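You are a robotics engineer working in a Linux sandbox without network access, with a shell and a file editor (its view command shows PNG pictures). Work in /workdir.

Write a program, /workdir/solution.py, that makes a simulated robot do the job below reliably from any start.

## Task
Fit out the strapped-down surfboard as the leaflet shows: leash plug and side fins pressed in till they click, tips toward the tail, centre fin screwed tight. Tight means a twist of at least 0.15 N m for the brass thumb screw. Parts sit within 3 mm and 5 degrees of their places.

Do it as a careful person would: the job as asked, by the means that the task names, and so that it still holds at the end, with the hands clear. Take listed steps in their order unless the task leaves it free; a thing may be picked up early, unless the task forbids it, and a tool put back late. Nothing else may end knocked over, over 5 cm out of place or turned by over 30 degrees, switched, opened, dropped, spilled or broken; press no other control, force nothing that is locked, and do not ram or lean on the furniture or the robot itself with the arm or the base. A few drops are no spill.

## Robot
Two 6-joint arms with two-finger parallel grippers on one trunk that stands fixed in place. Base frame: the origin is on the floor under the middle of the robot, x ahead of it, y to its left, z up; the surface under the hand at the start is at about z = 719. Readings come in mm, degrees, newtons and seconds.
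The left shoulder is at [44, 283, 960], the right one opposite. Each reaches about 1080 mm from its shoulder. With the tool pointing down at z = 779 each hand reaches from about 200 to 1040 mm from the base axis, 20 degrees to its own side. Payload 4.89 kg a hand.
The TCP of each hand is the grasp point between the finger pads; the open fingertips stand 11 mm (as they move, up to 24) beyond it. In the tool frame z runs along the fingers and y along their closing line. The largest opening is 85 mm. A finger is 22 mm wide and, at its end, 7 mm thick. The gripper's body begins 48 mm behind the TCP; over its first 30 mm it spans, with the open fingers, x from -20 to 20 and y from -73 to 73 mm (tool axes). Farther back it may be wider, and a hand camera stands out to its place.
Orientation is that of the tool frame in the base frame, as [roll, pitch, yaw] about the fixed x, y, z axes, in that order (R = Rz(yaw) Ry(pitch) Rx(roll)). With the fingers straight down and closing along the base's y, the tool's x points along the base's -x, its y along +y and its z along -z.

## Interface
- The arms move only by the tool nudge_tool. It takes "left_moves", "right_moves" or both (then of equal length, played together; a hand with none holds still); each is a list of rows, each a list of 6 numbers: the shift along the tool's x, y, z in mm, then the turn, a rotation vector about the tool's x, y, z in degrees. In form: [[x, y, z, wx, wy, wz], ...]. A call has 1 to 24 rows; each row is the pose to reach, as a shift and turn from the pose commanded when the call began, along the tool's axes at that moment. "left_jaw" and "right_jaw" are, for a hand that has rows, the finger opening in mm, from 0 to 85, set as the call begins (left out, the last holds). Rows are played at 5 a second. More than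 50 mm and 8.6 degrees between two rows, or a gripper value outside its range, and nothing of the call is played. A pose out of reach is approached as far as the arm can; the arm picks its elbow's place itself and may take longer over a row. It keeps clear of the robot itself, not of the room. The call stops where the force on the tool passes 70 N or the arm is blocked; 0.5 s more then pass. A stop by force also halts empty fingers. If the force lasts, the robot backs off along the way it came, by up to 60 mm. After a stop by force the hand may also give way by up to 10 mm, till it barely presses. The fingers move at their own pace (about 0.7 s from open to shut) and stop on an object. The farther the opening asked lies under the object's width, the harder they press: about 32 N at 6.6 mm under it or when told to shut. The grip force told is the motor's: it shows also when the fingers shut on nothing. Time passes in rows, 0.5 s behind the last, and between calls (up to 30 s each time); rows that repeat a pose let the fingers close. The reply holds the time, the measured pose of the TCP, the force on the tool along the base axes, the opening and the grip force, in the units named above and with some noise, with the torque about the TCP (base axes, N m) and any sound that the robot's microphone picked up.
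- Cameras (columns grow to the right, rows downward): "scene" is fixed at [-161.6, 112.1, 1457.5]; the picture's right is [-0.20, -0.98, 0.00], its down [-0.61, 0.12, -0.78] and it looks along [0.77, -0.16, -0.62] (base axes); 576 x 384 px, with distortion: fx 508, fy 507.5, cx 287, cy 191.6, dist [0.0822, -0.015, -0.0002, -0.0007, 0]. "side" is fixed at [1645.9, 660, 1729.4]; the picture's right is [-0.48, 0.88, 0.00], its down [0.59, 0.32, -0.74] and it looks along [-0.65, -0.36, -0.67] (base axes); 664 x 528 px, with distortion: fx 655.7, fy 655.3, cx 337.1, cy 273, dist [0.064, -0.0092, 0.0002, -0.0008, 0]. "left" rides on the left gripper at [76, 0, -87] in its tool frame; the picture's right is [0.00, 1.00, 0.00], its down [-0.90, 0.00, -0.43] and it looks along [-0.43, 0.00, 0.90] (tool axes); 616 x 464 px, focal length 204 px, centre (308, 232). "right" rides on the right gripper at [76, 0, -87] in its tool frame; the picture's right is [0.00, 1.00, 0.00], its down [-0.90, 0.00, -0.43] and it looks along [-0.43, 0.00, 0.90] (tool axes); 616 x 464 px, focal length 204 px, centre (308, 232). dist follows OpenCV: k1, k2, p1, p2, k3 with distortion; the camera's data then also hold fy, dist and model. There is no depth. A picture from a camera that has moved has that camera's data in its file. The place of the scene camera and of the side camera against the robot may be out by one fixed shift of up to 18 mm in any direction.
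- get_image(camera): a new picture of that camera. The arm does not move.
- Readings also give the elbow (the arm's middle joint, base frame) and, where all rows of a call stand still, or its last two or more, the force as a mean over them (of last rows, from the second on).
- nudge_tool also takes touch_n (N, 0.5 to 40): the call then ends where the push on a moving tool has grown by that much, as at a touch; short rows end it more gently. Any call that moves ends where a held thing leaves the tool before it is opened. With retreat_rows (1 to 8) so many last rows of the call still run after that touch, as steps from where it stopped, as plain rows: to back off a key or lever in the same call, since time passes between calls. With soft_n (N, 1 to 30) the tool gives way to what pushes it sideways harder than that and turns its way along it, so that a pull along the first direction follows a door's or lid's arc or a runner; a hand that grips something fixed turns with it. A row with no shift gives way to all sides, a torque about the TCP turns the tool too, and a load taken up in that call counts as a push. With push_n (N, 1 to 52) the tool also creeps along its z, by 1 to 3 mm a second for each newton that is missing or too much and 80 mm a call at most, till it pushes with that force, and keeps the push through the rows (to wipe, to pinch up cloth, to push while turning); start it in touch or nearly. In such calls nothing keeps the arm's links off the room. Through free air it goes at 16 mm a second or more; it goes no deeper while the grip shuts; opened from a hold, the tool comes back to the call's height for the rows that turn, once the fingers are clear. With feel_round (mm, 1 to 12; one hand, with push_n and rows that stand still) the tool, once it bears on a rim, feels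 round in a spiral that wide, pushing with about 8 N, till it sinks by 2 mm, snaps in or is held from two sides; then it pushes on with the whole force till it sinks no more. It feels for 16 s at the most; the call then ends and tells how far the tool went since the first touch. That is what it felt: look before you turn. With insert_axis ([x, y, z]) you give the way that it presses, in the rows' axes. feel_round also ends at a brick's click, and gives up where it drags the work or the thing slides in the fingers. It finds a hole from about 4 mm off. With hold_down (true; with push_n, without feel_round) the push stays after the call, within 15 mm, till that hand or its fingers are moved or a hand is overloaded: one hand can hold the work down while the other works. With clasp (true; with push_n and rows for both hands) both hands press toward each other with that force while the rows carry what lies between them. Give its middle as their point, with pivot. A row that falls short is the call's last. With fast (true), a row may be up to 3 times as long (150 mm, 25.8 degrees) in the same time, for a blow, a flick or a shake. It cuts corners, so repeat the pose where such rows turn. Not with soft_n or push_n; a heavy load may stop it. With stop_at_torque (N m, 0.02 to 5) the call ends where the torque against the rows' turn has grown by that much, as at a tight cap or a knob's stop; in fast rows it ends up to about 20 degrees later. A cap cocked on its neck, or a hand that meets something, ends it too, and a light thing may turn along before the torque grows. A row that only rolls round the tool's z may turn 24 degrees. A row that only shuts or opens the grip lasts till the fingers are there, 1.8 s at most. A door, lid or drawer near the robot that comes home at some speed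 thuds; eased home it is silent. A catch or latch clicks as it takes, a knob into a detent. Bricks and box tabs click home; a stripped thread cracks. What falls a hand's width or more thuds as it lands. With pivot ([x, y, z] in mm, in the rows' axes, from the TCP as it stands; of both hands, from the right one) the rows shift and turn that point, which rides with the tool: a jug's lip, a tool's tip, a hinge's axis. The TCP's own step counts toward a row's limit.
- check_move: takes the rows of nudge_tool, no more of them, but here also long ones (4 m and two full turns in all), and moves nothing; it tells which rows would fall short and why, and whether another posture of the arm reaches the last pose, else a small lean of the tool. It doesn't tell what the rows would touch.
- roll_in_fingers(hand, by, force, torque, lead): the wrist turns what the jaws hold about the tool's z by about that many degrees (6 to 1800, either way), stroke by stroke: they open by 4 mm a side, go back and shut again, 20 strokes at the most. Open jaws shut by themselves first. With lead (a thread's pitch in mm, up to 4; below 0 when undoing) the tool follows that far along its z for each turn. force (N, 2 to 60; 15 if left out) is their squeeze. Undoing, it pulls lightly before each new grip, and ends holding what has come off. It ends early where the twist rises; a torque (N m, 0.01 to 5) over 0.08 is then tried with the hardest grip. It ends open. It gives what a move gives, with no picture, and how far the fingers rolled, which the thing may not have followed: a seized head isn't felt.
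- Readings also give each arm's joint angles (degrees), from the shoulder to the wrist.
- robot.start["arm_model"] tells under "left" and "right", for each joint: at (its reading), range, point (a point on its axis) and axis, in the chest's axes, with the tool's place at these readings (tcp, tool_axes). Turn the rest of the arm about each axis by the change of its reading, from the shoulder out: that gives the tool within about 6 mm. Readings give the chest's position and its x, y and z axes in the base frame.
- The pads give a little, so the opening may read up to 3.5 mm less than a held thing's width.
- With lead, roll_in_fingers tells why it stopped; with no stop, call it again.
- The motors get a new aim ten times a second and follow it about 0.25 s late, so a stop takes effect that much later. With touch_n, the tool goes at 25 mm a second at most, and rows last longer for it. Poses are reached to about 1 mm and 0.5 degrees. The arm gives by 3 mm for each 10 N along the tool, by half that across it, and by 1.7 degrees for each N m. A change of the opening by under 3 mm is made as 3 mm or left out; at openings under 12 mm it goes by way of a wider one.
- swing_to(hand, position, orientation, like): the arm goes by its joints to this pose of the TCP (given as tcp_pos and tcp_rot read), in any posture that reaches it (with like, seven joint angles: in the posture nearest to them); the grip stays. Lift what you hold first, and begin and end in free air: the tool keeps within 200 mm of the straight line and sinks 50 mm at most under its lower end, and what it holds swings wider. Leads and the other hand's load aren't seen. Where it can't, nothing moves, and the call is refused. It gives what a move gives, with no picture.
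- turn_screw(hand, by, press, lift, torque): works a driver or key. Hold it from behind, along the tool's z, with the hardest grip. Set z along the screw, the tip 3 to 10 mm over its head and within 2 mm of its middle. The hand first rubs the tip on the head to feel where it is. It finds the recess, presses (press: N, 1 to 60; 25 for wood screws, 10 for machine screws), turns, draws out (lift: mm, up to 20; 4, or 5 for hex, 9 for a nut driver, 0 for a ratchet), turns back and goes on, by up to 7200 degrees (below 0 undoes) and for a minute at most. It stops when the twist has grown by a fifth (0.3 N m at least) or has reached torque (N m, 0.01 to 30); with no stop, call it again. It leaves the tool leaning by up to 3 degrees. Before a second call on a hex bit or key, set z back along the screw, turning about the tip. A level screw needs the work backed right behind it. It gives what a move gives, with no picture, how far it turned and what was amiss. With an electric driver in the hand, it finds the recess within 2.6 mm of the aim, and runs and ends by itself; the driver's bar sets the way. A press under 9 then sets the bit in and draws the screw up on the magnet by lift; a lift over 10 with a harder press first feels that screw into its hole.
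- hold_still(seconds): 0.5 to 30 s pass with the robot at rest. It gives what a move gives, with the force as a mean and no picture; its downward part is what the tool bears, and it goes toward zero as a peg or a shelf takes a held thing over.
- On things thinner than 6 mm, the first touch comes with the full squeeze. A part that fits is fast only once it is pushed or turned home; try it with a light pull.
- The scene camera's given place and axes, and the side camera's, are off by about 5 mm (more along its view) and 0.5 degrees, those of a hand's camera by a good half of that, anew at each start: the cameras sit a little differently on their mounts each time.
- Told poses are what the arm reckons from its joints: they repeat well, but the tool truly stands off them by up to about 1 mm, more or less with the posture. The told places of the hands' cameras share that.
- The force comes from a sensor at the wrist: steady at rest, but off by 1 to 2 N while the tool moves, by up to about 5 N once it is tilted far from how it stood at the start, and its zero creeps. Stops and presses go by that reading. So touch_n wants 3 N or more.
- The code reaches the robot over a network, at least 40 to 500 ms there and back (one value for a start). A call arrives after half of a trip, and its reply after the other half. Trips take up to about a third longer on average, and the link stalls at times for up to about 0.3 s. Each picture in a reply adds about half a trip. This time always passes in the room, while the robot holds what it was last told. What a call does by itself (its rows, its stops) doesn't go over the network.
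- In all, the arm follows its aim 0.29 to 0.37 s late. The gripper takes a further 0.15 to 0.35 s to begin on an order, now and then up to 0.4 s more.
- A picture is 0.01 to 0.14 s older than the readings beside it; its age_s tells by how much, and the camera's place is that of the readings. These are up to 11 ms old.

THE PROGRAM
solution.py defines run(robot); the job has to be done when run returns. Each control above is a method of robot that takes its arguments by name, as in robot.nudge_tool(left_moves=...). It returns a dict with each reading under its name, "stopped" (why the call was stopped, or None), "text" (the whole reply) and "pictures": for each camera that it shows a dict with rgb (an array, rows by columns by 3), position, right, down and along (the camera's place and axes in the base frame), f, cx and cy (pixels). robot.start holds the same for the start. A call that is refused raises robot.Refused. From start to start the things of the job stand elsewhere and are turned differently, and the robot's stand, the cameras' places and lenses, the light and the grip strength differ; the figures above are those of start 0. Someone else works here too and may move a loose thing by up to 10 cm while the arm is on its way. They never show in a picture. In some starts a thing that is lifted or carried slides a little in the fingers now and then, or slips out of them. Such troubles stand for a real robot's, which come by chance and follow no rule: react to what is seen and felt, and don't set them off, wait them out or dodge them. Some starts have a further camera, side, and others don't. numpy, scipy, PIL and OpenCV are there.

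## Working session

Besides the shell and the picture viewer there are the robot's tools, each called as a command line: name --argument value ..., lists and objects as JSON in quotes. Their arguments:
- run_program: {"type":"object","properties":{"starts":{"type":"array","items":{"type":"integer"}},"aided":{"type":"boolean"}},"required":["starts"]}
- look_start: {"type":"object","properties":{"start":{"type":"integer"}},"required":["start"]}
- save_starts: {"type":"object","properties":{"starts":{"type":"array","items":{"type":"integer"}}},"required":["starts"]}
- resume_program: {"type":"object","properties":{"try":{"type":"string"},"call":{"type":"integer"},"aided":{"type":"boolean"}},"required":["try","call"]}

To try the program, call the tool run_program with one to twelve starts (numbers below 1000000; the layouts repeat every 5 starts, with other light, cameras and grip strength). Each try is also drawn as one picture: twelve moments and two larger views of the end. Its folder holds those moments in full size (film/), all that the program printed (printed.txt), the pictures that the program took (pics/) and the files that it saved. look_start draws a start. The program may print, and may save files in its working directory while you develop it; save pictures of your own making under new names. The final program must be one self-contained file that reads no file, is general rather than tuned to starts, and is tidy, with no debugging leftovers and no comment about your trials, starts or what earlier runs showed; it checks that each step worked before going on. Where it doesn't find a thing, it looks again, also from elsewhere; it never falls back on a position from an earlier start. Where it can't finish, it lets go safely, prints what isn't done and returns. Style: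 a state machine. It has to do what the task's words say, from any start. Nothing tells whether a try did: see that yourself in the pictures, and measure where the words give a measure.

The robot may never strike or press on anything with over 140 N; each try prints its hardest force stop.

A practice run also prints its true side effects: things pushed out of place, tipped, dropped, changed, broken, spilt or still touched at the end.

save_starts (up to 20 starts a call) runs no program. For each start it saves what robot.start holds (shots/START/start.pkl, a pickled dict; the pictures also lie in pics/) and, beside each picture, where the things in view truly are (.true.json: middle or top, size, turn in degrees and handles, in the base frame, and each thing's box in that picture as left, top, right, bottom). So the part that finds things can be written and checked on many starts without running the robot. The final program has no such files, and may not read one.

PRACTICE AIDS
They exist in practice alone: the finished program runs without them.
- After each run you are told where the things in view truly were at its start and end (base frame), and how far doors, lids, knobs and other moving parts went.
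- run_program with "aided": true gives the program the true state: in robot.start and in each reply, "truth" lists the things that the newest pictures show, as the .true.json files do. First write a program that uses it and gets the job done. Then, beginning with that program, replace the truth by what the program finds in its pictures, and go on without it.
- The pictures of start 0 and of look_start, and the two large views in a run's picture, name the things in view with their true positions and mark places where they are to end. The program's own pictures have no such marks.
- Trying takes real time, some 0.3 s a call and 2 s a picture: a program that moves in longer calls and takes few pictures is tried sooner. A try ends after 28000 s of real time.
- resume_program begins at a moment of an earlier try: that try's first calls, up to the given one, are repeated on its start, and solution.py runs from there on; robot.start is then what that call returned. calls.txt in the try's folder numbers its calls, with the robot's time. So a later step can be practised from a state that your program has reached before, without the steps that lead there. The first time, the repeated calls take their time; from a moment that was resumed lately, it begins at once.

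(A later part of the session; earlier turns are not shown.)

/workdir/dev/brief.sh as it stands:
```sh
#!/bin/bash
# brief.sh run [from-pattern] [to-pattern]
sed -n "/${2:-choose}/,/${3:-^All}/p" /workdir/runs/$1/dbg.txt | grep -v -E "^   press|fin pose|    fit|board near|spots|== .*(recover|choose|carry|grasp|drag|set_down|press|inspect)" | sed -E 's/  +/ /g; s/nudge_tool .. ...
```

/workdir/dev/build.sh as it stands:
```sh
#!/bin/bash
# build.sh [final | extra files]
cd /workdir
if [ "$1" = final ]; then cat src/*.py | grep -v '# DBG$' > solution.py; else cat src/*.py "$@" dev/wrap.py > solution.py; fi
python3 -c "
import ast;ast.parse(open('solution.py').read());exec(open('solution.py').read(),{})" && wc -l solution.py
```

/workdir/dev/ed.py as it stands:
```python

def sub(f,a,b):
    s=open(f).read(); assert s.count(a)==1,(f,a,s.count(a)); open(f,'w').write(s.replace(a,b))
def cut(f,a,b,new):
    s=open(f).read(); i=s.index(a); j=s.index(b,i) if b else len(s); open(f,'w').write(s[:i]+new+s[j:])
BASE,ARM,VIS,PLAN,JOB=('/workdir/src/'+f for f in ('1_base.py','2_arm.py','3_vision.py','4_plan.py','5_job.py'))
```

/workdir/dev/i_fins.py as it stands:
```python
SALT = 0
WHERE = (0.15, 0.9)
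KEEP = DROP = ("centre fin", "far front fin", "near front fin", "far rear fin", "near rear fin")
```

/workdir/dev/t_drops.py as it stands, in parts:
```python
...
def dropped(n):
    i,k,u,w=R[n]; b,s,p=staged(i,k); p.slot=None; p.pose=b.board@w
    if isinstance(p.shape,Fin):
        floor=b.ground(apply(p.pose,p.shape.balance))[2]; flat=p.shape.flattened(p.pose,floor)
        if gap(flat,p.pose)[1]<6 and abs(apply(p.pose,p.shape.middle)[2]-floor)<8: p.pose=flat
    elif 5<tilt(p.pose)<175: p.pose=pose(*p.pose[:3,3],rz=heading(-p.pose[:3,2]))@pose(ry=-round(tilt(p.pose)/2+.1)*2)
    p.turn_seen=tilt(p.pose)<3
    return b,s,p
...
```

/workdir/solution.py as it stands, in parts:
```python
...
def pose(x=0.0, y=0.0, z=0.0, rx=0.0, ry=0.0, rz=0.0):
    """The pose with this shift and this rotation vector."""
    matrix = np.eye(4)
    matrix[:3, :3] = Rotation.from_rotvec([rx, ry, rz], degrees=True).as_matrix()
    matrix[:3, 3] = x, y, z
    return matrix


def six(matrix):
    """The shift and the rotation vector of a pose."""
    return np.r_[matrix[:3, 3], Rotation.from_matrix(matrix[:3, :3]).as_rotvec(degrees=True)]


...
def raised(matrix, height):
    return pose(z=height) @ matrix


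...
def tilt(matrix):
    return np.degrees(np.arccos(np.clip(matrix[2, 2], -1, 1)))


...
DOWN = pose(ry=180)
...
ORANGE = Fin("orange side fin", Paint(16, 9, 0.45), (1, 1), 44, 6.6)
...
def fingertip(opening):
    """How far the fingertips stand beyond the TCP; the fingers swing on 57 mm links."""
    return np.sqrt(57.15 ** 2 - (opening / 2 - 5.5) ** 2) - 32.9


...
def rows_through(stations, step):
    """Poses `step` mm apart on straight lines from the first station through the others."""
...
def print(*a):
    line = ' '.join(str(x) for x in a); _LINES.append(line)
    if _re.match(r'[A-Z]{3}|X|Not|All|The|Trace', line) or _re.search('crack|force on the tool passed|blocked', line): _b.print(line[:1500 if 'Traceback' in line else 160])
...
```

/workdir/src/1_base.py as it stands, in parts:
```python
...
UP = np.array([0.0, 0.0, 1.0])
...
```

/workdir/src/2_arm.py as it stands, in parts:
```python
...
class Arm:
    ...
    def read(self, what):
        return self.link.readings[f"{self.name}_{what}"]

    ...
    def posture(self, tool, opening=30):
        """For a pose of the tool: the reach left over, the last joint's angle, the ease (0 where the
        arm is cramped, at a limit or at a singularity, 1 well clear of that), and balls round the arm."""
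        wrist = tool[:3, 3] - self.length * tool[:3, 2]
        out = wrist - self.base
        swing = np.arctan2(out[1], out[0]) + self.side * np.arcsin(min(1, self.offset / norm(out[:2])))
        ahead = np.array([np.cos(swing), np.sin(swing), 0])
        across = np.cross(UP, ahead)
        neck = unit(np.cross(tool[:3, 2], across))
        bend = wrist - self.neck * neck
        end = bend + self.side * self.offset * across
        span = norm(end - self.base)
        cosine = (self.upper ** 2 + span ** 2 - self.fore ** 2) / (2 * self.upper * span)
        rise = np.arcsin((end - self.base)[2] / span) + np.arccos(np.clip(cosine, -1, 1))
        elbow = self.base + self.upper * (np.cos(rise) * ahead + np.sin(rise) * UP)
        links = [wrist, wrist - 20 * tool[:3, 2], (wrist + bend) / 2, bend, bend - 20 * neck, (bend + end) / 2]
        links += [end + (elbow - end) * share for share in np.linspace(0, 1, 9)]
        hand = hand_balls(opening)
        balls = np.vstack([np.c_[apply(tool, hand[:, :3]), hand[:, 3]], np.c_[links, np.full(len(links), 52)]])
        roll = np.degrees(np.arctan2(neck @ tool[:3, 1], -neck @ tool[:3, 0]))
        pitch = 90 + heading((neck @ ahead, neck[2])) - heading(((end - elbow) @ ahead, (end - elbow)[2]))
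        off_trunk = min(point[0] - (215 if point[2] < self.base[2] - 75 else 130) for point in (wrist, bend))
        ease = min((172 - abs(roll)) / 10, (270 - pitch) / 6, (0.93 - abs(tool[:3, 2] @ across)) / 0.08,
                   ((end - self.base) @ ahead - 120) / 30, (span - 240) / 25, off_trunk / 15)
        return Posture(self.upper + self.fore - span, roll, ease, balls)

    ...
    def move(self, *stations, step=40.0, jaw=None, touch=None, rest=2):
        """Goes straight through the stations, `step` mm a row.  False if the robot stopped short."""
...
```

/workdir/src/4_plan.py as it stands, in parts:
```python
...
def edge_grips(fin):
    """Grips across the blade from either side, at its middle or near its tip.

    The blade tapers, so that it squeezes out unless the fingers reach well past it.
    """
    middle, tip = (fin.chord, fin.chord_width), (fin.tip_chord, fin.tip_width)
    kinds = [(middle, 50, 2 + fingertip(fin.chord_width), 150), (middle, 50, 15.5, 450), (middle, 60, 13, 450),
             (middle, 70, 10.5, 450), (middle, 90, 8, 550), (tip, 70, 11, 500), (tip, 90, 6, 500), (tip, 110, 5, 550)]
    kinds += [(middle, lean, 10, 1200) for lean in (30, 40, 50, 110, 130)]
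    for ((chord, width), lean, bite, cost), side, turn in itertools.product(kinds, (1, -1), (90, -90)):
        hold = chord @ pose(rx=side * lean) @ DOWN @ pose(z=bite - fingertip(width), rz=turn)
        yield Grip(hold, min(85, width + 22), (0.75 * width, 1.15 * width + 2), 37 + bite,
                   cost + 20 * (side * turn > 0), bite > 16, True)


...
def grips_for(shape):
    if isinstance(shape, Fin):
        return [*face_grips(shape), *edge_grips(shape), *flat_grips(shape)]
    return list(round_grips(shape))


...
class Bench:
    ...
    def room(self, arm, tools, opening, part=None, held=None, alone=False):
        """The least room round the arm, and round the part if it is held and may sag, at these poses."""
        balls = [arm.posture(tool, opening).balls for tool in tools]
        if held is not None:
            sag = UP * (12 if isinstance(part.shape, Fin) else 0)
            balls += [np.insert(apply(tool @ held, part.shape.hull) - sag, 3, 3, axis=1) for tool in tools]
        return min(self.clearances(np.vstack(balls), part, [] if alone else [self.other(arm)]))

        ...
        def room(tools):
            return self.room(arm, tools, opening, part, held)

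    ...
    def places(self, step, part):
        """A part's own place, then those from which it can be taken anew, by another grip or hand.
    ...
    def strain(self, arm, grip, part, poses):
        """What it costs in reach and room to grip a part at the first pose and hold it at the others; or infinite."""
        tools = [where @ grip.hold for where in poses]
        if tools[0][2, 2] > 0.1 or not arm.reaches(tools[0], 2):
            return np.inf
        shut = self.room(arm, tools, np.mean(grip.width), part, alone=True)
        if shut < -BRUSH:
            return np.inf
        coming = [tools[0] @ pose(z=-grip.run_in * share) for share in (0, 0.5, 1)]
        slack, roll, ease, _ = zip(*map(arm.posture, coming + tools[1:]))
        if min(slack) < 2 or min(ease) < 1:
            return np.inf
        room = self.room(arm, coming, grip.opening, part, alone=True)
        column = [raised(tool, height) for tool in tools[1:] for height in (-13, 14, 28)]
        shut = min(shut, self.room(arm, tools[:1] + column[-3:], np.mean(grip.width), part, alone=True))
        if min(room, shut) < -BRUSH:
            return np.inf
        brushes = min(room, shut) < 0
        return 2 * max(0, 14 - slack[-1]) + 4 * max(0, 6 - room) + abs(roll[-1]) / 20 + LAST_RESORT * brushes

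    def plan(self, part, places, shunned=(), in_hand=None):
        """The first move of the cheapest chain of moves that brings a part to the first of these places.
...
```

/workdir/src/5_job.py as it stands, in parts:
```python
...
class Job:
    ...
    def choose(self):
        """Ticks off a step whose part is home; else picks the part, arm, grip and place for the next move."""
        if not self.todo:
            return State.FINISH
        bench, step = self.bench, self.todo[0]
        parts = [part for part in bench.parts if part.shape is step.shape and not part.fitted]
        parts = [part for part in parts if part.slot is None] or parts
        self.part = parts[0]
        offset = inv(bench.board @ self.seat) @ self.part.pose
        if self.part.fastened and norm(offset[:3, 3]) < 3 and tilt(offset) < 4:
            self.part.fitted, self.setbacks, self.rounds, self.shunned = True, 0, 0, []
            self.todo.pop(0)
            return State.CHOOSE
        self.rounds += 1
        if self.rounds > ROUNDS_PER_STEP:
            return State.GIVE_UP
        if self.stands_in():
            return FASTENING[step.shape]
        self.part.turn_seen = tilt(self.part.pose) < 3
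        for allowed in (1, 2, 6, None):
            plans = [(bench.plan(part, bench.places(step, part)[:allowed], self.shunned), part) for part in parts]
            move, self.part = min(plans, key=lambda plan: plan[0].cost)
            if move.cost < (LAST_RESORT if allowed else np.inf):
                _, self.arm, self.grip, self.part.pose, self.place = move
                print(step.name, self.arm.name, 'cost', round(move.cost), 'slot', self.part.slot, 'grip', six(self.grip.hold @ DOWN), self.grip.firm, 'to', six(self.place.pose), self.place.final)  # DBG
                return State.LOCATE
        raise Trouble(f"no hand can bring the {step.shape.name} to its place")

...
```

```bash
cd /workdir && time OMP_NUM_THREADS=1 timeout 570 python3 dev/t_drops.py 16 17 39 41 43 44 55 101 102 103 106 107 108 112 113 117 119 126 127 157 172 174 177 178 182 184 185 197 198 242 244 248 249 252 253 254 258 259 265 269 312 314 319 320 321 323 327 329
```

```text
16 L0 k1 u0.68 [125  55 -87] t91 h12 l500 l0
17 L0 k1 u0.74 [124  54 -87] t91 h10 l500 l0
39 L0 k3 u0.91 [-294  134    3] t90 h93 short drag l440>g-386 l150
41 L0 k4 u0.15 [ 227 -159  -76] t95 h-103 l500>g-377 l30
43 L0 k4 u0.31 [136   9 -88] t90 h85 l500>g-386 l150
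44 L0 k4 u0.46 [122 -22 -88] t90 h80 drag r300>g104 l320 l0
55 L0 k5 u0.54 [102 105 -88] t91 h84 drag l400>g146 r450>s-150 l0
101 L1 k3 u0.19 [208   8 -78] t93 h98 drag l300>g153 r500>g288 l150
102 L1 k3 u0.28 [ 143 -106  -88] t90 h-93 r500>g288 l170>s-300 l25
103 L1 k3 u0.33 [ 146 -104  -88] t90 h-87 r500>g288 l170>s-300 l25
106 L1 k3 u0.66 [-55 110   3] t90 h88 l550>g288 l150
107 L1 k3 u0.70 [-104  118    3] t90 h89 drag l300>g-328 l500>g288 l150
108 L1 k3 u0.89 [-220  171    3] t90 h89 drag l340>g-230 l500>g288 l150
112 L1 k4 u0.27 [ 164 -115  -88] t90 h-89 l500>g-377 l30
113 L1 k4 u0.39 [105   7 -88] t90 h92 l500>g-386 l150
117 L1 k4 u0.77 [-206 -127    3] t90 h-90 drag l300>g-377 l30
119 L1 k4 u0.96 [-294  -46    3] t91 h92 drag l300>g-386 l150
126 L1 k5 u0.67 [110 130 -88] t91 h33 drag r300>g146 r470>s355 l0
127 L1 k5 u0.73 [ 87 104 -88] t91 h-1 l500>g280 l450>s-150 l0
157 L2 k1 u0.71 [128  48 -87] t91 h5 r500 r0
172 L2 k3 u0.21 [204 -96 -79] t92 h-98 drag r300>g154 l220>s-299 l150
174 L2 k3 u0.47 [ 114 -117  -88] t90 h-12 r500>g-65 l5>s-299 l150
177 L2 k3 u0.72 [-123 -127    3] t90 h-92 l220>s-299 l150
178 L2 k3 u0.87 [-270 -137    3] t90 h-96 l500>s-299 l0>s-299 l150
182 L2 k4 u0.26 [154   1 -88] t90 h95 r500 l0
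184 L2 k4 u0.46 [116  -8 -88] t90 h10 r500 l0
185 L2 k4 u0.56 [  15 -189  -88] t90 h-59 l500>s-299 l0
197 L2 k5 u0.78 [-52 131   3] t91 h89 drag r440>g-29 r500>s-149 r45
198 L2 k5 u0.81 [-55  37   4] t89 h-89 ! drag r400>g-33 r520>s355 r45
242 L3 k3 u0.29 [152   3 -88] t90 h93 r500>g288 l150
244 L3 k3 u0.46 [119 -12 -88] t90 h4 r500>g288 l150
248 L3 k3 u0.82 [-201 -127    3] t91 h-92 l500>s-299 l0>s-299 l150
249 L3 k3 u0.95 [-285 -171    3] t90 h-85 l30>s-299 l150
252 L3 k4 u0.22 [205 -89 -78] t89 h-86 drag r300>g154 l220 l0
253 L3 k4 u0.37 [ 115 -131  -88] t90 h-94 l500>s-299 l0
254 L3 k4 u0.45 [116  -3 -88] t90 h12 r500>g-386 r5
258 L3 k4 u0.85 [-252 -126    3] t91 h-93 l500>s-299 l0
259 L3 k4 u1.00 [-311  -63    3] t90 h100 l500 l0
265 L3 k5 u0.50 [ 71  28 -88] t91 h107 drag r420>g191 r500>s-150 r30
269 L3 k5 u0.99 [-127  146    3] t91 h75 short drag r420>g-116 r500>s-150 r30
312 L4 k3 u0.20 [201 105 -88] t90 h72 drag r300>g86 l500>g288 l150
314 L4 k3 u0.46 [115   2 -88] t90 h-8 r500>g288 l170>s-300 l10
319 L4 k3 u0.95 [-294  165    3] t90 h91 short drag l340>g-386 l150
320 L4 k4 u0.01 [343 -68 -70] t90 h75 drag l300>g382 l150
321 L4 k4 u0.13 [276 -32 -70] t90 h93 drag r300>g259 l150
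323 L4 k4 u0.40 [ 164 -117  -88] t90 h-14 l500>g-377 l30
327 L4 k4 u0.73 [-199   -2   25] t68 h93 drag l300>g-260 drag l300>g-386 l150
329 L4 k4 u0.96 [-297  -45    3] t90 h91 drag l300>g-386 l150
[0, 0, 1, 0, 0, 2, 2] of 350
real	9m19.503s
user	18m10.315s
sys	0m1.368s
```

```bash
cd /workdir && grep -h "^FIN\|SIDE" runs/034*/solution.py /tmp/*.py 2>/dev/null | grep -v "pose(" | head; ls runs/034*; grep -n "#51[0-9]\|#52[0-2]" -A2 runs/029_start4/dbg.txt | cut -c1-180; grep -h "^X" runs/01[7-9]*/dbg.txt runs/02[0-2]*/dbg.txt | cut -c1-110 | awk '{print $2,$5}' | sort | uniq -c
```

```text
FIN=ORANGE; SIDE=1; TURN=-90; TESTS=[(60,14),(50,18),(40,22),(130,9),(30,27),(50,13)]
calls.txt
film
film.png
pics
printed.txt
solution.py
391:== #517 t=1887 choose
392-near front fin left cost 514 slot None grip [ 19.76  -6.12  66.83  52.11 -23.51  74.42] False to [-300.  -135.     1.2    0.     0.     0. ] True
393:== #517 t=1887 locate
394-  located [-0.09  0.    0.47  0.   -0.02  0.  ] 0.92 91
395:== #519 t=1896 grasp
396-  shut 61.6 42.4 [-0.34  0.73  1.79] [ 0.63 -0.08 -1.14 -0.07  0.2   0.08]
397:      #522 nudge_tool ['stopped in row 4 (left hand): the held thing left the tool; the commanded pose is now the measured one']
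398-GRASP: the part slipped out of the left hand
399:== #522 t=1905 recover
400-      #523 hold_still ['heard: thud, thud, thud']
401-== #525 t=1914 search
      1 drag -0.8
      1 drag -6.67
      1 flange 
      4 low g0.0
     10 low g0.1
      2 low g0.2
      3 low g0.3
      3 low g0.4
      1 low g0.6
      1 low g1.0
      2 low g1.1
      1 low g2.2
      1 low g3.9
      1 low g4.2
      1 low g4.6
      1 low g4.8
      5 mid g0.0
      4 mid g0.1
      3 mid g0.2
      2 mid g0.3
      1 mid g0.4
      3 mid g0.6
      3 mid g0.7
      3 mid g0.9
      2 mid g1.0
      1 mid g1.1
      1 mid g1.2
      1 mid g1.3
      1 mid g1.5
      1 mid g17.4
      1 mid g17.5
      1 mid g5.2
      1 mid g6.0
      1 orange C1a
      1 orange C1b
      3 orange C2
      1 orange high
      4 orange low
      2 orange mid
      3 rail np.float64(-0.2)),
      1 rail np.float64(-0.3)),
      1 rail np.float64(-0.4)),
      1 table (-5,
      1 tail (-10,
      1 teal tongue
      1 yellow C1a
      1 yellow C1b
      1 yellow corner
      2 yellow ends
```

```bash
cd /workdir && cat runs/034*/printed.txt | cut -c1-140 | head -24; grep -h "^X orange side fin high" runs/0*/dbg.txt | cut -c1-200; cat > dev/x_tip.py <<'E'
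def run(robot):
    r=robot.start; h='left'
    def tool(r): return pose(*r[h+'_tcp_pos'],*Rotation.from_euler('xyz',r[h+'_tcp_rot'],degrees=True).as_rotvec(degrees=True))
    aim=[tool(r)]; fin=ORANGE; SIDE=1; TURN=-90
    old=fin.chord@pose(rx=SIDE*50)@DOWN@pose(z=10-fingertip(fin.chord_width),rz=TURN); P=aim[0]@inv(old); print(round(tilt(P)),six(old@DOWN).round())
    def go(*st,step=20,rest=2,touch=None,**k):
        rows=rows_through([aim[0],*st],step); rows+=[(rows or aim)[-1]]*rest
        r=robot.nudge_tool(**{h+'_moves':[six(inv(aim[0])@x).tolist() for x in rows]},**{h+'_'+a:b for a,b in k.items()},**({'touch_n':touch} if touch else {})); aim[0]=rows[-1]
        if r['stopped']: print('  STOP',r['stopped'][25:60]); aim[0]=tool(r)
        return r
    def truth():
        t=[t for t in robot.get_image(camera=h)['truth'] if fin.name in t['name']]; t=min(t,key=lambda t:norm(t['centre']-aim[0][:3,3])); return np.int64(t['centre']),int(t['yaw']),t['tilt']
    def G(P,lean,bite,dz=0): return P@fin.tip_chord@pose(z=dz)@pose(rx=SIDE*lean)@DOWN@pose(z=bite-fingertip(38),rz=TURN)
    P0=P; t0=truth(); T=G(P,90,6)
    go(raised(aim[0],30),raised(T,30),jaw=60); go(T,step=8); go(jaw=0,rest=7); sh=pose(*(-75*(P@fin.chord)[:3,2]))
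    go(raised(T,15),sh@raised(T,15),step=8); go(sh@T,step=2,touch=4); go(jaw=60,rest=7)
    for lean,bite in TESTS:
        t=truth(); P=pose(*t[0][:2],0,rz=t[1]-t0[1])@pose(*-t0[0][:2],0)@P0; print('test',lean,bite,t)
        T=G(P,lean,bite)
        go(raised(aim[0],20),raised(T,20),jaw=50); r=go(T,step=5); f=r[h+'_wrist_force'][2]; r=go(jaw=0,rest=7); print('  ',f,r[h+'_grip_width'],r[h+'_gripper_force'],r[h+'_wrist_force'][2],truth())
        r=go(raised(T,20),step=5)
        if r[h+'_grip_width']>25:
            for i in range(2): go(raised(T,50),step=30); r=go(raised(T,20),step=30,rest=20)
            r=robot.hold_still(seconds=30)
            print('  ',r[h+'_grip_width'],truth())
            go(T,step=3,touch=4)
        go(jaw=60,rest=7)
TESTS=[(90,3.5),(90,4.5),(80,5.5),(100,1.5),(90,3),(70,7.5),(110,0)]
E
cat src/*.py dev/x_tip.py > solution.py
```

```text
90 [ 20.  -6.  67.  52. -24.  74.]
test 60 14 (array([711, 623, 811]), 86, 91)
60 39.1 43.6 (array([711, 620, 811]), 86, 92)
STOP ow 8 (left hand): the held thing left th
X orange side fin high LOST w43.5 g0 F12 z5.2
```

resume_program --try "029_start4" --call 520 --aided true

```text
start 4: the program ran to its end; ended at 2018 s after 56 calls; force stops 2, the hardest at 76 N; side effects: none; picture: runs/037_start4/film.png
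truly, at the start (base frame, mm): teal centre fin middle [462.0, -69.0, 797.0], turned -121.0 degrees; orange side fin middle [406.0, -59.0, 786.0], turned -121.0 degrees; orange side fin middle [543.0, -140.0, 786.0], turned -121.0 degrees; yellow side fin middle [362.0, -30.0, 775.0], turned -121.0 degrees; yellow side fin middle [498.0, -111.0, 775.0], turned -121.0 degrees; brass thumb screw middle [419.0, 59.0, 739.0], turned -121.0 degrees; red leash plug middle [456.0, 25.0, 745.0], turned -123.0 degrees; leaflet middle [903.0, -42.0, 851.0], turned -106.0 degrees
truly, at the end (base frame, mm): teal centre fin middle [760.0, 298.0, 868.0], turned -121.0 degrees; orange side fin middle [962.0, 373.0, 858.0], turned -121.0 degrees; orange side fin middle [799.0, 572.0, 811.0], turned 96.0 degrees; yellow side fin middle [362.0, -30.0, 775.0], turned -121.0 degrees; yellow side fin middle [498.0, -111.0, 775.0], turned -121.0 degrees; brass thumb screw middle [801.0, 367.0, 811.0], turned -91.0 degrees; red leash plug middle [698.0, 194.0, 802.0], turned -121.0 degrees; truck hanger middle [249.0, -749.0, 798.0], turned -121.0 degrees; leaflet middle [574.0, -884.0, 851.0], turned -121.0 degrees
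90 [ 20.  -6.  67.  52. -24.  74.]
  STOP nd): the force on the tool changed 
test 90 3.5 (array([779, 590, 811]), 88, 91)
  STOP nd): the held thing left the tool; 
   0.0 0.0 34.2 2.8 (array([776, 584, 811]), 91, 91)
test 90 4.5 (array([776, 584, 811]), 91, 91)
  STOP nd): the held thing left the tool; 
   0.7 0.0 34.0 1.0 (array([781, 584, 811]), 89, 91)
  STOP nd): the held thing left the tool; 
test 80 5.5 (array([781, 584, 811]), 90, 91)
   6.1 0.0 34.0 16.5 (array([782, 583, 811]), 89, 91)
  STOP nd): the held thing left the tool; 
test 100 1.5 (array([782, 583, 811]), 90, 91)
  STOP nd): the force on the tool passed i
   -0.3 0.0 32.0 4.7 (array([778, 561, 811]), 90, 91)
test 90 3 (array([778, 561, 811]), 90, 91)
  STOP nd): the force on the tool passed i
   -0.3 1.9 39.1 5.2 (array([771, 551, 826]), 99, 118)
test 70 7.5 (array([794, 575, 811]), 100, 91)
   15.2 0.0 33.7 23.5 (array([796, 575, 811]), 100, 91)
  STOP nd): the held thing left the tool; 
test 110 0 (array([795, 575, 811]), 100, 91)
   0.0 0.0 33.8 9.6 (array([799, 572, 811]), 96, 91)
  STOP nd): the held thing left the tool;
```

```bash
cd /workdir && cat > /tmp/e.py <<'E'
exec(open('/workdir/dev/ed.py').read())
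cut(PLAN,'    kinds = [(middle, 50, 2 +','    for ((chord, width)','''    kinds = [(middle, 50, 2 + fingertip(fin.chord_width), 150), (middle, 50, 15.5, 500), (middle, 60, 13, 500),
             (middle, 70, 10.5, 500), (middle, 90, 10, 600), (tip, 70, 13, 900), (tip, 90, 11, 900), (tip, 110, 9, 900)]
    kinds += [(middle, lean, 10, 1300) for lean in (30, 40, 50, 110, 130)]
''')
sub(PLAN,'''        column = [raised(tool, height) for tool in tools[1:] for height in (-13, 14, 28)]
        shut = min(shut, self.room(arm, tools[:1] + column[-3:], np.mean(grip.width), part, alone=True))
''','''        column = [raised(tools[-1], height) for height in (-13 * (len(tools) > 1), 14, 28)]
        shut = min(shut, self.room(arm, column, np.mean(grip.width), part, alone=True))
''')
E
python3 /tmp/e.py; cat > /tmp/q.py <<'E'
exec(open("/workdir/dev/t_drops.py").read().split("if __name__=='__main__':\n    try")[0])
import cProfile,pstats
b,s,p=dropped(43); pl=b.places(s,p); print(len(pl),len(grips_for(p.shape)))
cProfile.run('b.plan(p,pl)','/tmp/prof'); pstats.Stats('/tmp/prof').sort_stats('cumtime').print_stats(14)
E
OMP_NUM_THREADS=1 python3 /tmp/q.py | cut -c1-130 | grep -v "^$"
```

```text
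52 232
Mon Jan  4 14:26:22 2027    /tmp/prof
         25540058 function calls in 25.550 seconds
   Ordered by: cumulative time
   List reduced from 175 to 14 due to restriction <14>
   ncalls  tottime  percall  cumtime  percall filename:lineno(function)
        1    0.000    0.000   25.550   25.550 {built-in method builtins.exec}
        1    0.000    0.000   25.550   25.550 <string>:1(<module>)
        1    0.027    0.027   25.550   25.550 /workdir/src/4_plan.py:396(plan)
       53    0.058    0.001   22.414    0.423 /workdir/src/4_plan.py:404(strains)
    24592    0.267    0.000   22.318    0.001 /workdir/src/4_plan.py:376(strain)
       53    0.000    0.000   22.018    0.415 /workdir/src/4_plan.py:419(<genexpr>)
    66624    4.206    0.000   14.913    0.000 /workdir/src/2_arm.py:119(posture)
    12862    0.106    0.000   14.280    0.001 /workdir/src/4_plan.py:215(room)
    14098    4.084    0.000    7.851    0.001 /workdir/src/4_plan.py:198(clearances)
    17804    0.036    0.000    4.013    0.000 /workdir/src/2_arm.py:145(reaches)
       53    0.015    0.000    3.097    0.058 /workdir/src/4_plan.py:412(drags)
     2756    0.024    0.000    3.080    0.001 /workdir/src/4_plan.py:348(drag_cost)
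```

```bash
cd /workdir && cat > /tmp/e.py <<'E'
exec(open('/workdir/dev/ed.py').read())
sub(ARM,"        across = np.cross(UP, ahead)\n","        across = np.array([-ahead[1], ahead[0], 0])\n")
sub(JOB,"'cost', round(move.cost), 'slot', self.part.slot, 'grip', six(self.grip.hold @ DOWN), self.grip.firm, 'to', six(self.place.pose), self.place.final)","'cost', round(move.cost), 'g%d' % self.grip.cost + 'E' * self.grip.by_edges + 'D' * self.grip.drags, 'lean', round(180 - tilt(self.part.pose @ self.grip.hold)), round(180 - tilt(self.place.pose @ self.grip.hold)), 'to', self.place.pose[:3, 3].round(), 'final' * self.place.final)")
E
python3 /tmp/e.py; dev/build.sh dev/i_fins.py dev/inject.py
```

```text
1994 solution.py
```

run_program --starts '[0,1,2,3,4]' --aided true

```text
start 0: the program ran to its end; ended at 2654 s after 997 calls; force stops 3, the hardest at 82 N; side effects: fin large1 on the floor; fin plug on the floor; picture: runs/038_start0/film.png
truly, at the start (base frame, mm): teal centre fin middle [439.0, -121.0, 798.0], turned -129.0 degrees; orange side fin middle [386.0, -103.0, 787.0], turned -129.0 degrees; orange side fin middle [510.0, -203.0, 787.0], turned -129.0 degrees; yellow side fin middle [346.0, -68.0, 776.0], turned -129.0 degrees; yellow side fin middle [470.0, -168.0, 776.0], turned -129.0 degrees; brass thumb screw middle [415.0, 11.0, 741.0], turned -129.0 degrees; red leash plug middle [465.0, -30.0, 746.0], turned -133.0 degrees; leaflet middle [791.0, -195.0, 852.0], turned -130.0 degrees
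truly, at the end (base frame, mm): teal centre fin middle [787.0, 201.0, 869.0], turned -129.0 degrees; orange side fin middle [786.0, 415.0, 860.0], turned -129.0 degrees; orange side fin middle [366.0, 1222.0, 2.0], turned 176.0 degrees; yellow side fin middle [796.0, 44.0, 722.0], turned -51.0 degrees; yellow side fin middle [713.0, 285.0, 848.0], turned -129.0 degrees; brass thumb screw middle [412.0, 11.0, 744.0], turned -101.0 degrees; red leash plug middle [837.0, 771.0, 11.0], turned 4.0 degrees
INJECT centre fin [  7.  -0. 134.]
CARRY: the teal centre fin is not in the fingers
INJECT far front fin [141. -29. 131.]
CARRY: the orange side fin is not in the fingers
ENTER: the orange side fin touches too early
ENTER: the orange side fin does not go in
INSPECT: the orange side fin is not seen in its place
INSPECT: the right arm fell short by 8 mm
SKIP far front fin
INJECT near front fin [152. -55.  93.]
CARRY: the orange side fin is not in the fingers
ENTER: the orange side fin does not go in
      #692 nudge_tool ['stopped in row 23 (left hand): the force on the tool passed its limit at 82 N (the readings are from after the stop); the commanded pose
CARRY: the left arm stopped: stopped in row 23 (left hand): the force on the tool passed its limit at 82 N (the readings are from after the stop); the commanded
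      #752 nudge_tool ['stopped in row 20 (left hand): the force on the tool passed its limit at 81 N (the readings are from after the stop); the commanded pose
CARRY: the left arm stopped: stopped in row 20 (left hand): the force on the tool passed its limit at 81 N (the readings are from after the stop); the commanded
      #827 nudge_tool ['stopped in row 20 (left hand): the force on the tool passed its limit at 82 N (the readings are from after the stop); the commanded pose
CARRY: the left arm stopped: stopped in row 20 (left hand): the force on the tool passed its limit at 82 N (the readings are from after the stop); the commanded
SKIP near front fin
INJECT far rear fin [-26.  45. 125.]
CARRY: the yellow side fin is not in the fingers
The yellow side fin is nowhere to be seen.
SKIP far rear fin
INJECT near rear fin [205. -46.  34.]
CARRY: the yellow side fin is not in the fingers
All parts are fitted.
snaps 1 tight 0

start 1: the program ran to its end; ended at 2108 s after 719 calls; force stops 0; side effects: none; picture: runs/038_start1/film.png
truly, at the start (base frame, mm): teal centre fin middle [485.0, -61.0, 794.0], turned -122.0 degrees; orange side fin middle [429.0, -50.0, 783.0], turned -122.0 degrees; orange side fin middle [564.0, -134.0, 783.0], turned -122.0 degrees; yellow side fin middle [386.0, -20.0, 773.0], turned -122.0 degrees; yellow side fin middle [521.0, -104.0, 773.0], turned -122.0 degrees; brass thumb screw middle [444.0, 67.0, 737.0], turned -122.0 degrees; red leash plug middle [494.0, 32.0, 743.0], turned -117.0 degrees; leaflet middle [876.0, -130.0, 848.0], turned -108.0 degrees
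truly, at the end (base frame, mm): teal centre fin middle [790.0, 299.0, 866.0], turned -122.0 degrees; orange side fin middle [994.0, 370.0, 855.0], turned -122.0 degrees; orange side fin middle [765.0, 513.0, 855.0], turned -122.0 degrees; yellow side fin middle [748.0, 628.0, 808.0], turned -137.0 degrees; yellow side fin middle [708.0, 374.0, 845.0], turned -122.0 degrees; brass thumb screw middle [444.0, 67.0, 737.0], turned -122.0 degrees; red leash plug middle [494.0, 32.0, 743.0], turned -117.0 degrees; truck hanger middle [258.0, -737.0, 795.0], turned -122.0 degrees; leaflet middle [580.0, -878.0, 848.0], turned -122.0 degrees
INJECT centre fin [ 34.  -0. 133.]
CARRY: the teal centre fin is not in the fingers
INJECT far front fin [225.  -6.  76.]
CARRY: the orange side fin is not in the fingers
LOCATE: the right arm fell short by 107 mm
LOCATE: the right arm fell short by 108 mm
INJECT near front fin [-101.  -60.  116.]
CARRY: the orange side fin is not in the fingers
INJECT far rear fin [-26.  45. 126.]
CARRY: the yellow side fin is not in the fingers
GRASP: the hand met something at the yellow side fin
GRASP: the hand met something at the yellow side fin
GRASP: the hand met something at the yellow side fin
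GRASP: the hand met something at the yellow side fin
SKIP far rear fin
INJECT near rear fin [ -65. -110.  103.]
CARRY: the yellow side fin is not in the fingers
All parts are fitted.
snaps 3 tight 0

start 2: the program ran to its end; ended at 2679 s after 950 calls; force stops 0; side effects: fin small1 on the floor; picture: runs/038_start2/film.png
truly, at the start (base frame, mm): teal centre fin middle [708.0, -456.0, 804.0], turned -99.0 degrees; orange side fin middle [653.0, -467.0, 793.0], turned -99.0 degrees; orange side fin middle [810.0, -492.0, 793.0], turned -99.0 degrees; yellow side fin middle [601.0, -457.0, 782.0], turned -99.0 degrees; yellow side fin middle [758.0, -481.0, 782.0], turned -99.0 degrees; brass thumb screw middle [621.0, -354.0, 746.0], turned -99.0 degrees; red leash plug middle [678.0, -368.0, 752.0], turned -101.0 degrees
truly, at the end (base frame, mm): teal centre fin middle [848.0, -4.0, 875.0], turned -99.0 degrees; orange side fin middle [1007.0, 140.0, 865.0], turned -99.0 degrees; orange side fin middle [720.0, 14.0, 818.0], turned -99.0 degrees; yellow side fin middle [960.0, -2.0, 854.0], turned -99.0 degrees; yellow side fin middle [555.0, 444.0, 8.0], turned 125.0 degrees; brass thumb screw middle [621.0, -354.0, 746.0], turned -99.0 degrees; red leash plug middle [705.0, -404.0, 752.0], turned -109.0 degrees
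INJECT centre fin [140.  -0. 128.]
CARRY: the teal centre fin is not in the fingers
CARRY: the part slipped out of the left hand
INJECT far front fin [-283.   19.  104.]
CARRY: the orange side fin is not in the fingers
INJECT near front fin [-74. -60. 120.]
CARRY: the orange side fin is not in the fingers
SEARCH: the left arm stopped: stopped in row 17 (left hand): the force on the tool changed by as much as was asked; the commanded pose now lies on the row's lin
SEARCH: the left arm stopped: stopped in row 17 (left hand): the force on the tool changed by as much as was asked; the commanded pose now lies on the row's lin
SEARCH: the left arm stopped: stopped in row 17 (left hand): the force on the tool changed by as much as was asked; the commanded pose now lies on the row's lin
SEARCH: the left arm stopped: stopped in row 17 (left hand): the force on the tool changed by as much as was asked; the commanded pose now lies on the row's lin
SKIP near front fin
INJECT far rear fin [211. -78.  66.]
CARRY: the yellow side fin is not in the fingers
INJECT near rear fin [ -7. -85. 109.]
CARRY: the yellow side fin is not in the fingers
ENTER: the yellow side fin touches too early
ENTER: the yellow side fin touches too early
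ENTER: the yellow side fin touches too early
ENTER: the yellow side fin touches too early
SKIP near rear fin
All parts are fitted.
snaps 2 tight 0

start 3: the program ran to its end; ended at 1467 s after 563 calls; force stops 0; side effects: none; picture: runs/038_start3/film.png
truly, at the start (base frame, mm): teal centre fin middle [665.0, -516.0, 801.0], turned -104.0 degrees; orange side fin middle [608.0, -522.0, 790.0], turned -104.0 degrees; orange side fin middle [763.0, -560.0, 790.0], turned -104.0 degrees; yellow side fin middle [557.0, -507.0, 779.0], turned -104.0 degrees; yellow side fin middle [712.0, -545.0, 779.0], turned -104.0 degrees; brass thumb screw middle [586.0, -406.0, 743.0], turned -104.0 degrees; red leash plug middle [645.0, -427.0, 749.0], turned -110.0 degrees
truly, at the end (base frame, mm): teal centre fin middle [844.0, -77.0, 872.0], turned -104.0 degrees; orange side fin middle [1015.0, 52.0, 862.0], turned -104.0 degrees; orange side fin middle [753.0, 117.0, 862.0], turned -104.0 degrees; yellow side fin middle [955.0, -85.0, 851.0], turned -104.0 degrees; yellow side fin middle [742.0, -32.0, 851.0], turned -104.0 degrees; brass thumb screw middle [586.0, -406.0, 743.0], turned -104.0 degrees; red leash plug middle [645.0, -427.0, 749.0], turned -110.0 degrees
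INJECT centre fin [267. -38.  58.]
CARRY: the teal centre fin is not in the fingers
INJECT far front fin [-282.  103.  105.]
CARRY: the orange side fin is not in the fingers
ENTER: the orange side fin touches too early
SHOW: the part slipped out of the left hand
CARRY: the part slipped out of the right hand
INJECT far rear fin [  2.  33. 117.]
CARRY: the yellow side fin is not in the fingers
INJECT near rear fin [152. -55.  33.]
CARRY: the yellow side fin is not in the fingers
All parts are fitted.
snaps 4 tight 0

start 4: the program ran to its end; ended at 1808 s after 564 calls; force stops 0; side effects: none; picture: runs/038_start4/film.png
truly, at the start (base frame, mm): teal centre fin middle [462.0, -69.0, 797.0], turned -121.0 degrees; orange side fin middle [406.0, -59.0, 786.0], turned -121.0 degrees; orange side fin middle [543.0, -140.0, 786.0], turned -121.0 degrees; yellow side fin middle [362.0, -30.0, 775.0], turned -121.0 degrees; yellow side fin middle [498.0, -111.0, 775.0], turned -121.0 degrees; brass thumb screw middle [419.0, 59.0, 739.0], turned -121.0 degrees; red leash plug middle [456.0, 25.0, 745.0], turned -123.0 degrees; leaflet middle [903.0, -42.0, 851.0], turned -106.0 degrees
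truly, at the end (base frame, mm): teal centre fin middle [760.0, 298.0, 868.0], turned -121.0 degrees; orange side fin middle [962.0, 373.0, 858.0], turned -121.0 degrees; orange side fin middle [729.0, 511.0, 858.0], turned -121.0 degrees; yellow side fin middle [865.0, 259.0, 847.0], turned -121.0 degrees; yellow side fin middle [675.0, 371.0, 847.0], turned -121.0 degrees; brass thumb screw middle [419.0, 59.0, 739.0], turned -121.0 degrees; red leash plug middle [453.0, 25.0, 745.0], turned -116.0 degrees; truck hanger middle [249.0, -749.0, 798.0], turned -121.0 degrees; leaflet middle [574.0, -884.0, 851.0], turned -121.0 degrees
INJECT centre fin [113.   0. 130.]
CARRY: the teal centre fin is not in the fingers
INJECT far front fin [-75.  60. 116.]
CARRY: the orange side fin is not in the fingers
INJECT near front fin [140. -60.  97.]
CARRY: the orange side fin is not in the fingers
INJECT far rear fin [ -3.  32. 126.]
CARRY: the yellow side fin is not in the fingers
INJECT near rear fin [138. -57.  59.]
CARRY: the yellow side fin is not in the fingers
All parts are fitted.
snaps 4 tight 0
```

```bash
cd /workdir; dev/brief.sh 038_start0 "INJECT far front" "SKIP near front" | grep -v "^ aim\|^ found\|== \|^ located" | cut -c1-135 | head -90
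```

```text
INJECT far front fin [141 -29 131.]
 #101 nudge_tool ['heard: thud']
CARRY: the orange is not in the fingers
Found orange 0.71 200 [210 48 -75.] E[614 -91 735] y175 t76 f720 T[615 -92 735] y176 t78 f718
far front fin left cost 1731 g300D lean 9 5 to [96 -192 -87.] 
 dragged 22 [2.51 -1.82 6.76] 70
Found orange 0.73 214 [106 -238 -87.] E[455 175 722] y72 t90 f722 T[457 173 722] y73 t91 f717
far front fin right cost 972 g520E lean 40 53 to [355 -121 -71.] 
 shut 62 31 [-0.81 -0.16 0.22] [-0.01 0.05 -0.48 0.05 -0 -0.06]
 in hand [2 -0.55 -0.83 0.11 -1.55 0.11] 0.64
 expect E[401 -86 820] y51 t1.5 f755 62 T[400 -87 817] y51 t1 f753
 #185  row 11 (right hand): touch
ENTER: the orange touches too early
 shown [-1.77 0.67 -2.2 -1.83 2.37 -2 ] 0.77 93 3 E[399 -85 842] y49 t3.0 f778 T[398 -87 842] y50 t2 f777
 in hand [3.5 -1.43 -2.26 0.32 -4.85 0.15] 0.8
 expect E[401 -88 819] y51 t4.8 f751 62 T[400 -88 820] y53 t2 f755
 #200  row 10 (right hand): touch
 #203  row 3 (right hand): touch
 #206  row 3 (right hand): touch
 #209  row 4 (right hand): touch
 #212  row 4 (right hand): touch
 #215  row 6 (right hand): touch
 #218  row 6 (right hand): touch
 #221  row 5 (right hand): touch
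 #224  row 3 (right hand): touch
 #227  row 7 (right hand): touch
 #230  row 3 (right hand): touch
 #233  row 7 (right hand): touch
 #235  row 4 (right hand): touch
 #238  row 10 (right hand): touch
 #241  row 3 (right hand): touch
 #244  row 9 (right hand): touch
 #247  row 3 (right hand): touch
 #250  row 6 (right hand): touch
 #253  row 4 (right hand): touch
 #256  row 4 (right hand): touch
 #259  row 4 (right hand): touch
 #262  row 4 (right hand): touch
 #265  row 5 (right hand): touch
 #268  row 4 (right hand): touch
 #271  row 4 (right hand): touch
 #274  row 4 (right hand): touch
 #277  row 4 (right hand): touch
ENTER: the orange does not go in
 shown [-2.99 -0.97 1.54 -1.89 3.39 0.82] 0.82 101 3 E[402 -86 847 ] y52 t3.8 f781 T[402 -88 847] y53 t3 f780
 in hand [0.12 -0.87 -3.03 0.38 -3.92 0.11] 0.71
 expect E[400 -90 818] y52 t3.7 f752 62 T[401 -88 821] y53 t1 f756
 #293  row 10 (right hand): touch
 #296  row 4 (right hand): touch
 #299  row 3 (right hand): touch
 #302  row 5 (right hand): touch
 #304  row 4 (right hand): touch
 #307  row 9 (right hand): touch
 #310  row 5 (right hand): touch
 #313  row 5 (right hand): touch
 #316  row 3 (right hand): touch
 #319  row 6 (right hand): touch
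 #322  row 3 (right hand): touch
 #325  row 7 (right hand): touch
 #327  row 4 (right hand): touch
 #329  row 3 (right hand): touch
 deep (array([-0.06, -0.01]), np.float64(0.5613247328600757)) [-0.33 -0.16 0.82]
 sits orange [-0.17 0.01 -1.95 -0.01 0.19 -0 ] 0.05 3 paint 0.09 right [-12 142 164] T[369 -60 784] y52 t42 f733
 sits orange [-0.86 0 -0.53 -0.01 -0.29 -0 ] 0.1 6 paint 0.56 right [-85 -162 198] T[369 -60 784] y52 t42 f733
 sits orange [-0.19 0.01 -1.53 0.01 -0.3 -0 ] 0.05 3 paint 0.13 right [38 142 163] T[369 -60 784] y52 t42 f733
INSPECT: the orange is not seen in its place
Found orange 0.83 146 [347 -160 -29.] E[369 -61 784 ] y53 t40 f735 T[369 -60 784] y52 t42 f733
far front fin right cost 575 g120 lean 69 60 to [-300 -135 1.] 
 shut 4.0 28 [0.29 0.17 0.16] [0.25 0.12 0.56 -0.04 -0.02 0.42]
 expect E[785 415 892] y-128 t0.2 f829 4.0 T[784 414 893] y-129 t1 f828
 #372  row 14 (right hand): touch
 deep (array([-0.85, 0 ]), np.float64(10)) [-0.24 -0.34 -0.07]
INSPECT: the right arm fell short by 8 mm
SKIP far front fin
near front fin left cost 5231 g20 lean 20 20 to [-300 -135 1.] final
 shut 4.5 29 [-0.36 0.3 0.46] [-0.19 0.19 -0.12 0.05 -0.1 0.15]
INJECT near front fin [152 -55 93.]
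 #392 nudge_tool ['heard: thud']
 #393 nudge_tool ['heard: thud']
CARRY: the orange is not in the fingers
Found orange 0.79 212 [234 -123 -73.] E[465 -3.3 738] y-68 t77 f720 T[466 -4 738] y-69 t78 f718
near front fin left cost 6474 g300D lean 9 5 to [104 -192 -87.] 
 dragged 13 [0.79 -0.99 3.81] 70
Found orange 0.73 196 [202 -187 -77.] E[438 60 733] y-42 t79 f721 T[438 61 733] y-43 t80 f719
near front fin left cost 5937 g500E lean 21 62 to [355 38 -71.] 
 shut 62 31 [1.97 -1.82 4.59] [0.62 1.18 -2.72 -0.6 0.07 -0.15]
 in hand [1.34 0.22 2.33 -0 0.64 -0.01] 0.1
 expect E[526 -183 823] y51 t0.6 f759 62 T[525 -186 818] y44 t25 f759
 #471  row 5 (left hand): touch
 #474  row 5 (left hand): touch
```

```bash
cd /workdir && cat > dev/b2.sh <<'E'
#!/bin/bash
/workdir/dev/brief.sh "$@" | grep -v "^ aim\|^ found\|== \|^ located\|: touch$\|heard" | cut -c1-140
E
chmod +x dev/b2.sh; dev/b2.sh 038_start0 "#474" "All parts" | head -50
```

```text
ENTER: the orange does not go in
 shown [2.04 22 -0.42 26 -2.1 -9.1 ] 0.58 77 3 E[528 -187 840] y42 t25 f783 T[527 -188 840] y44 t26 f781
 in hand [0.06 -0.39 -0.55 -0.82 -0.33 0.08] 0.83
 expect E[555 -75 761] y121 t89 f760 62 T[556 -77 762] y121 t90 f756
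Found orange 0.44 129 [242 -5 -69.] E[556 -75 741 ] y122 t90 f741 T[557 -77 740] y121 t91 f735
Found orange 0.56 166 [242 -6 -69.] E[556 -75 741 ] y122 t90 f741 T[557 -77 740] y121 t91 f735
Found orange 0.64 189 [242 -6 -69.] E[556 -75 741 ] y122 t90 f741 T[557 -77 740] y121 t91 f735
near front fin right cost 5604 g150E lean 40 53 to [355 38 -71.] 
 shut 63 31 [0.14 1.12 2.36] [0.78 -0 -1.06 0.14 -0.1 -0.17]
 in hand [-1.22 -0.94 -2.89 -0.25 1.05 0 ] 0.53
 expect E[525 -186 818 ] y51 t1.3 f753 63 T[525 -187 817] y52 t1 f753
 deep (array([0.17, -0.04]), np.float64(10)) [0.67 0.23 2.64]
 sits orange [-0.4 0.02 0.04 0.02 0.32 -0 ] 0.79 48 paint 0.53 right [-13 141 162] T[523 -186 787] y51 t0 f723
near front fin left cost 5258 g20 lean 20 20 to [-300 -135 1.] final
 shut 4.5 28 [-1.74 1.6 0.89] [-0.89 -0.82 -1.68 -0.63 -0.02 -0.14]
 #692  row 23 (left hand): the force on the tool passed its limit at 82 N (the readings are from after the stop)
CARRY: the left arm stopped: stopped in row 23 (left hand): the force on the tool passed its limit at 82 N (the readings are from after the 
 shown [16 0 5.15 -0 -14 0 ] 0.67 85 3 E[789 416 970] y-128 t14 f896 T[791 418 970] y-130 t15 f892
 expect E[510 -203 820] y-128 t0.1 f756 4.8 T[513 -202 820] y-129 t1 f756
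 deep (array([-0.06, 0.76]), np.float64(-0.50409829512882)) [-0.03 0.09 0.41]
 sits orange [-0.24 -0.05 0.51 0.13 1.16 0 ] 0.84 46 paint 0.8 left [42 -138 159] T[510 -202 787] y-129 t0 f723
near front fin left cost 5231 g20 lean 21 20 to [-300 -135 1.] final
 shut 4.5 28 [-1.05 0.63 0.34] [0.09 -0.61 -0.04 0.27 0.04 0.18]
 #752  row 20 (left hand): the force on the tool passed its limit at 81 N (the readings are from after the stop)
CARRY: the left arm stopped: stopped in row 20 (left hand): the force on the tool passed its limit at 81 N (the readings are from after the 
 shown [16 0 4.87 0 -14 0 ] 0.63 80 3 E[788 415 970] y-128 t13 f895 T[791 417 970] y-130 t15 f892
 expect E[510 -203 820] y-128 t0.3 f756 4.8 T[513 -203 820] y-129 t1 f756
 deep (array([1.27, -0.27]), np.float64(3.2086864681513596)) [-0.59 0.27 -0.29]
 sits orange [0.74 -0.04 0.71 0.13 1.11 0 ] 0.82 45 paint 0.81 left [42 -139 158] T[509 -203 787] y-129 t0 f723
near front fin left cost 5231 g20 lean 21 20 to [-300 -135 1.] final
 shut 4.5 29 [-1.01 0.22 0.41] [0.39 -0.56 -0.33 0.13 -0.01 0.27]
 #827  row 20 (left hand): the force on the tool passed its limit at 82 N (the readings are from after the stop)
CARRY: the left arm stopped: stopped in row 20 (left hand): the force on the tool passed its limit at 82 N (the readings are from after the 
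SKIP near front fin
far rear fin left cost 210 g0 lean 0 0 to [-150 110 1.] final
 shut 5.2 29 [-0.96 0.05 0.42] [0.13 0.03 0.36 0.2 -0.2 -0.23]
INJECT far rear fin [-26 45 125.]
CARRY: the yellow is not in the fingers
The yellow is nowhere to be seen.
SKIP far rear fin
near rear fin left cost 220 g10 lean 10 10 to [-150 -110 1.] final
 shut 5.2 29 [-0.01 0.42 0.5 ] [0.21 -0.53 -0.31 0.08 0.1 0.11]
INJECT near rear fin [205 -46 34.]
CARRY: the yellow is not in the fingers
Found yellow 0.91 90 [140 -57 -39.] E[576 31 772] y-128 t0.8 f719 T[578 31 772] y-130 t0 f719
near rear fin left cost 221 g10 lean 10 10 to [-150 -110 1.] final
 shut 5.2 29 [0.04 -0.04 0.3 ] [0.15 -0.31 0.64 0 -0.11 -0.02]
 expect E[712 285 883 ] y-128 t0.2 f830 5.2 T[713 285 883] y-129 t0 f830
 deep (array([-0.09, -0.28]), np.float64(10)) [0.12 0.18 -0.2 ]
 sits yellow [-0.26 -0.01 0.56 0.05 0.05 -0 ] 1.0 51 paint 0.83 left [-19 -137 146] T[713 285 848] y-129 t0 f795
```

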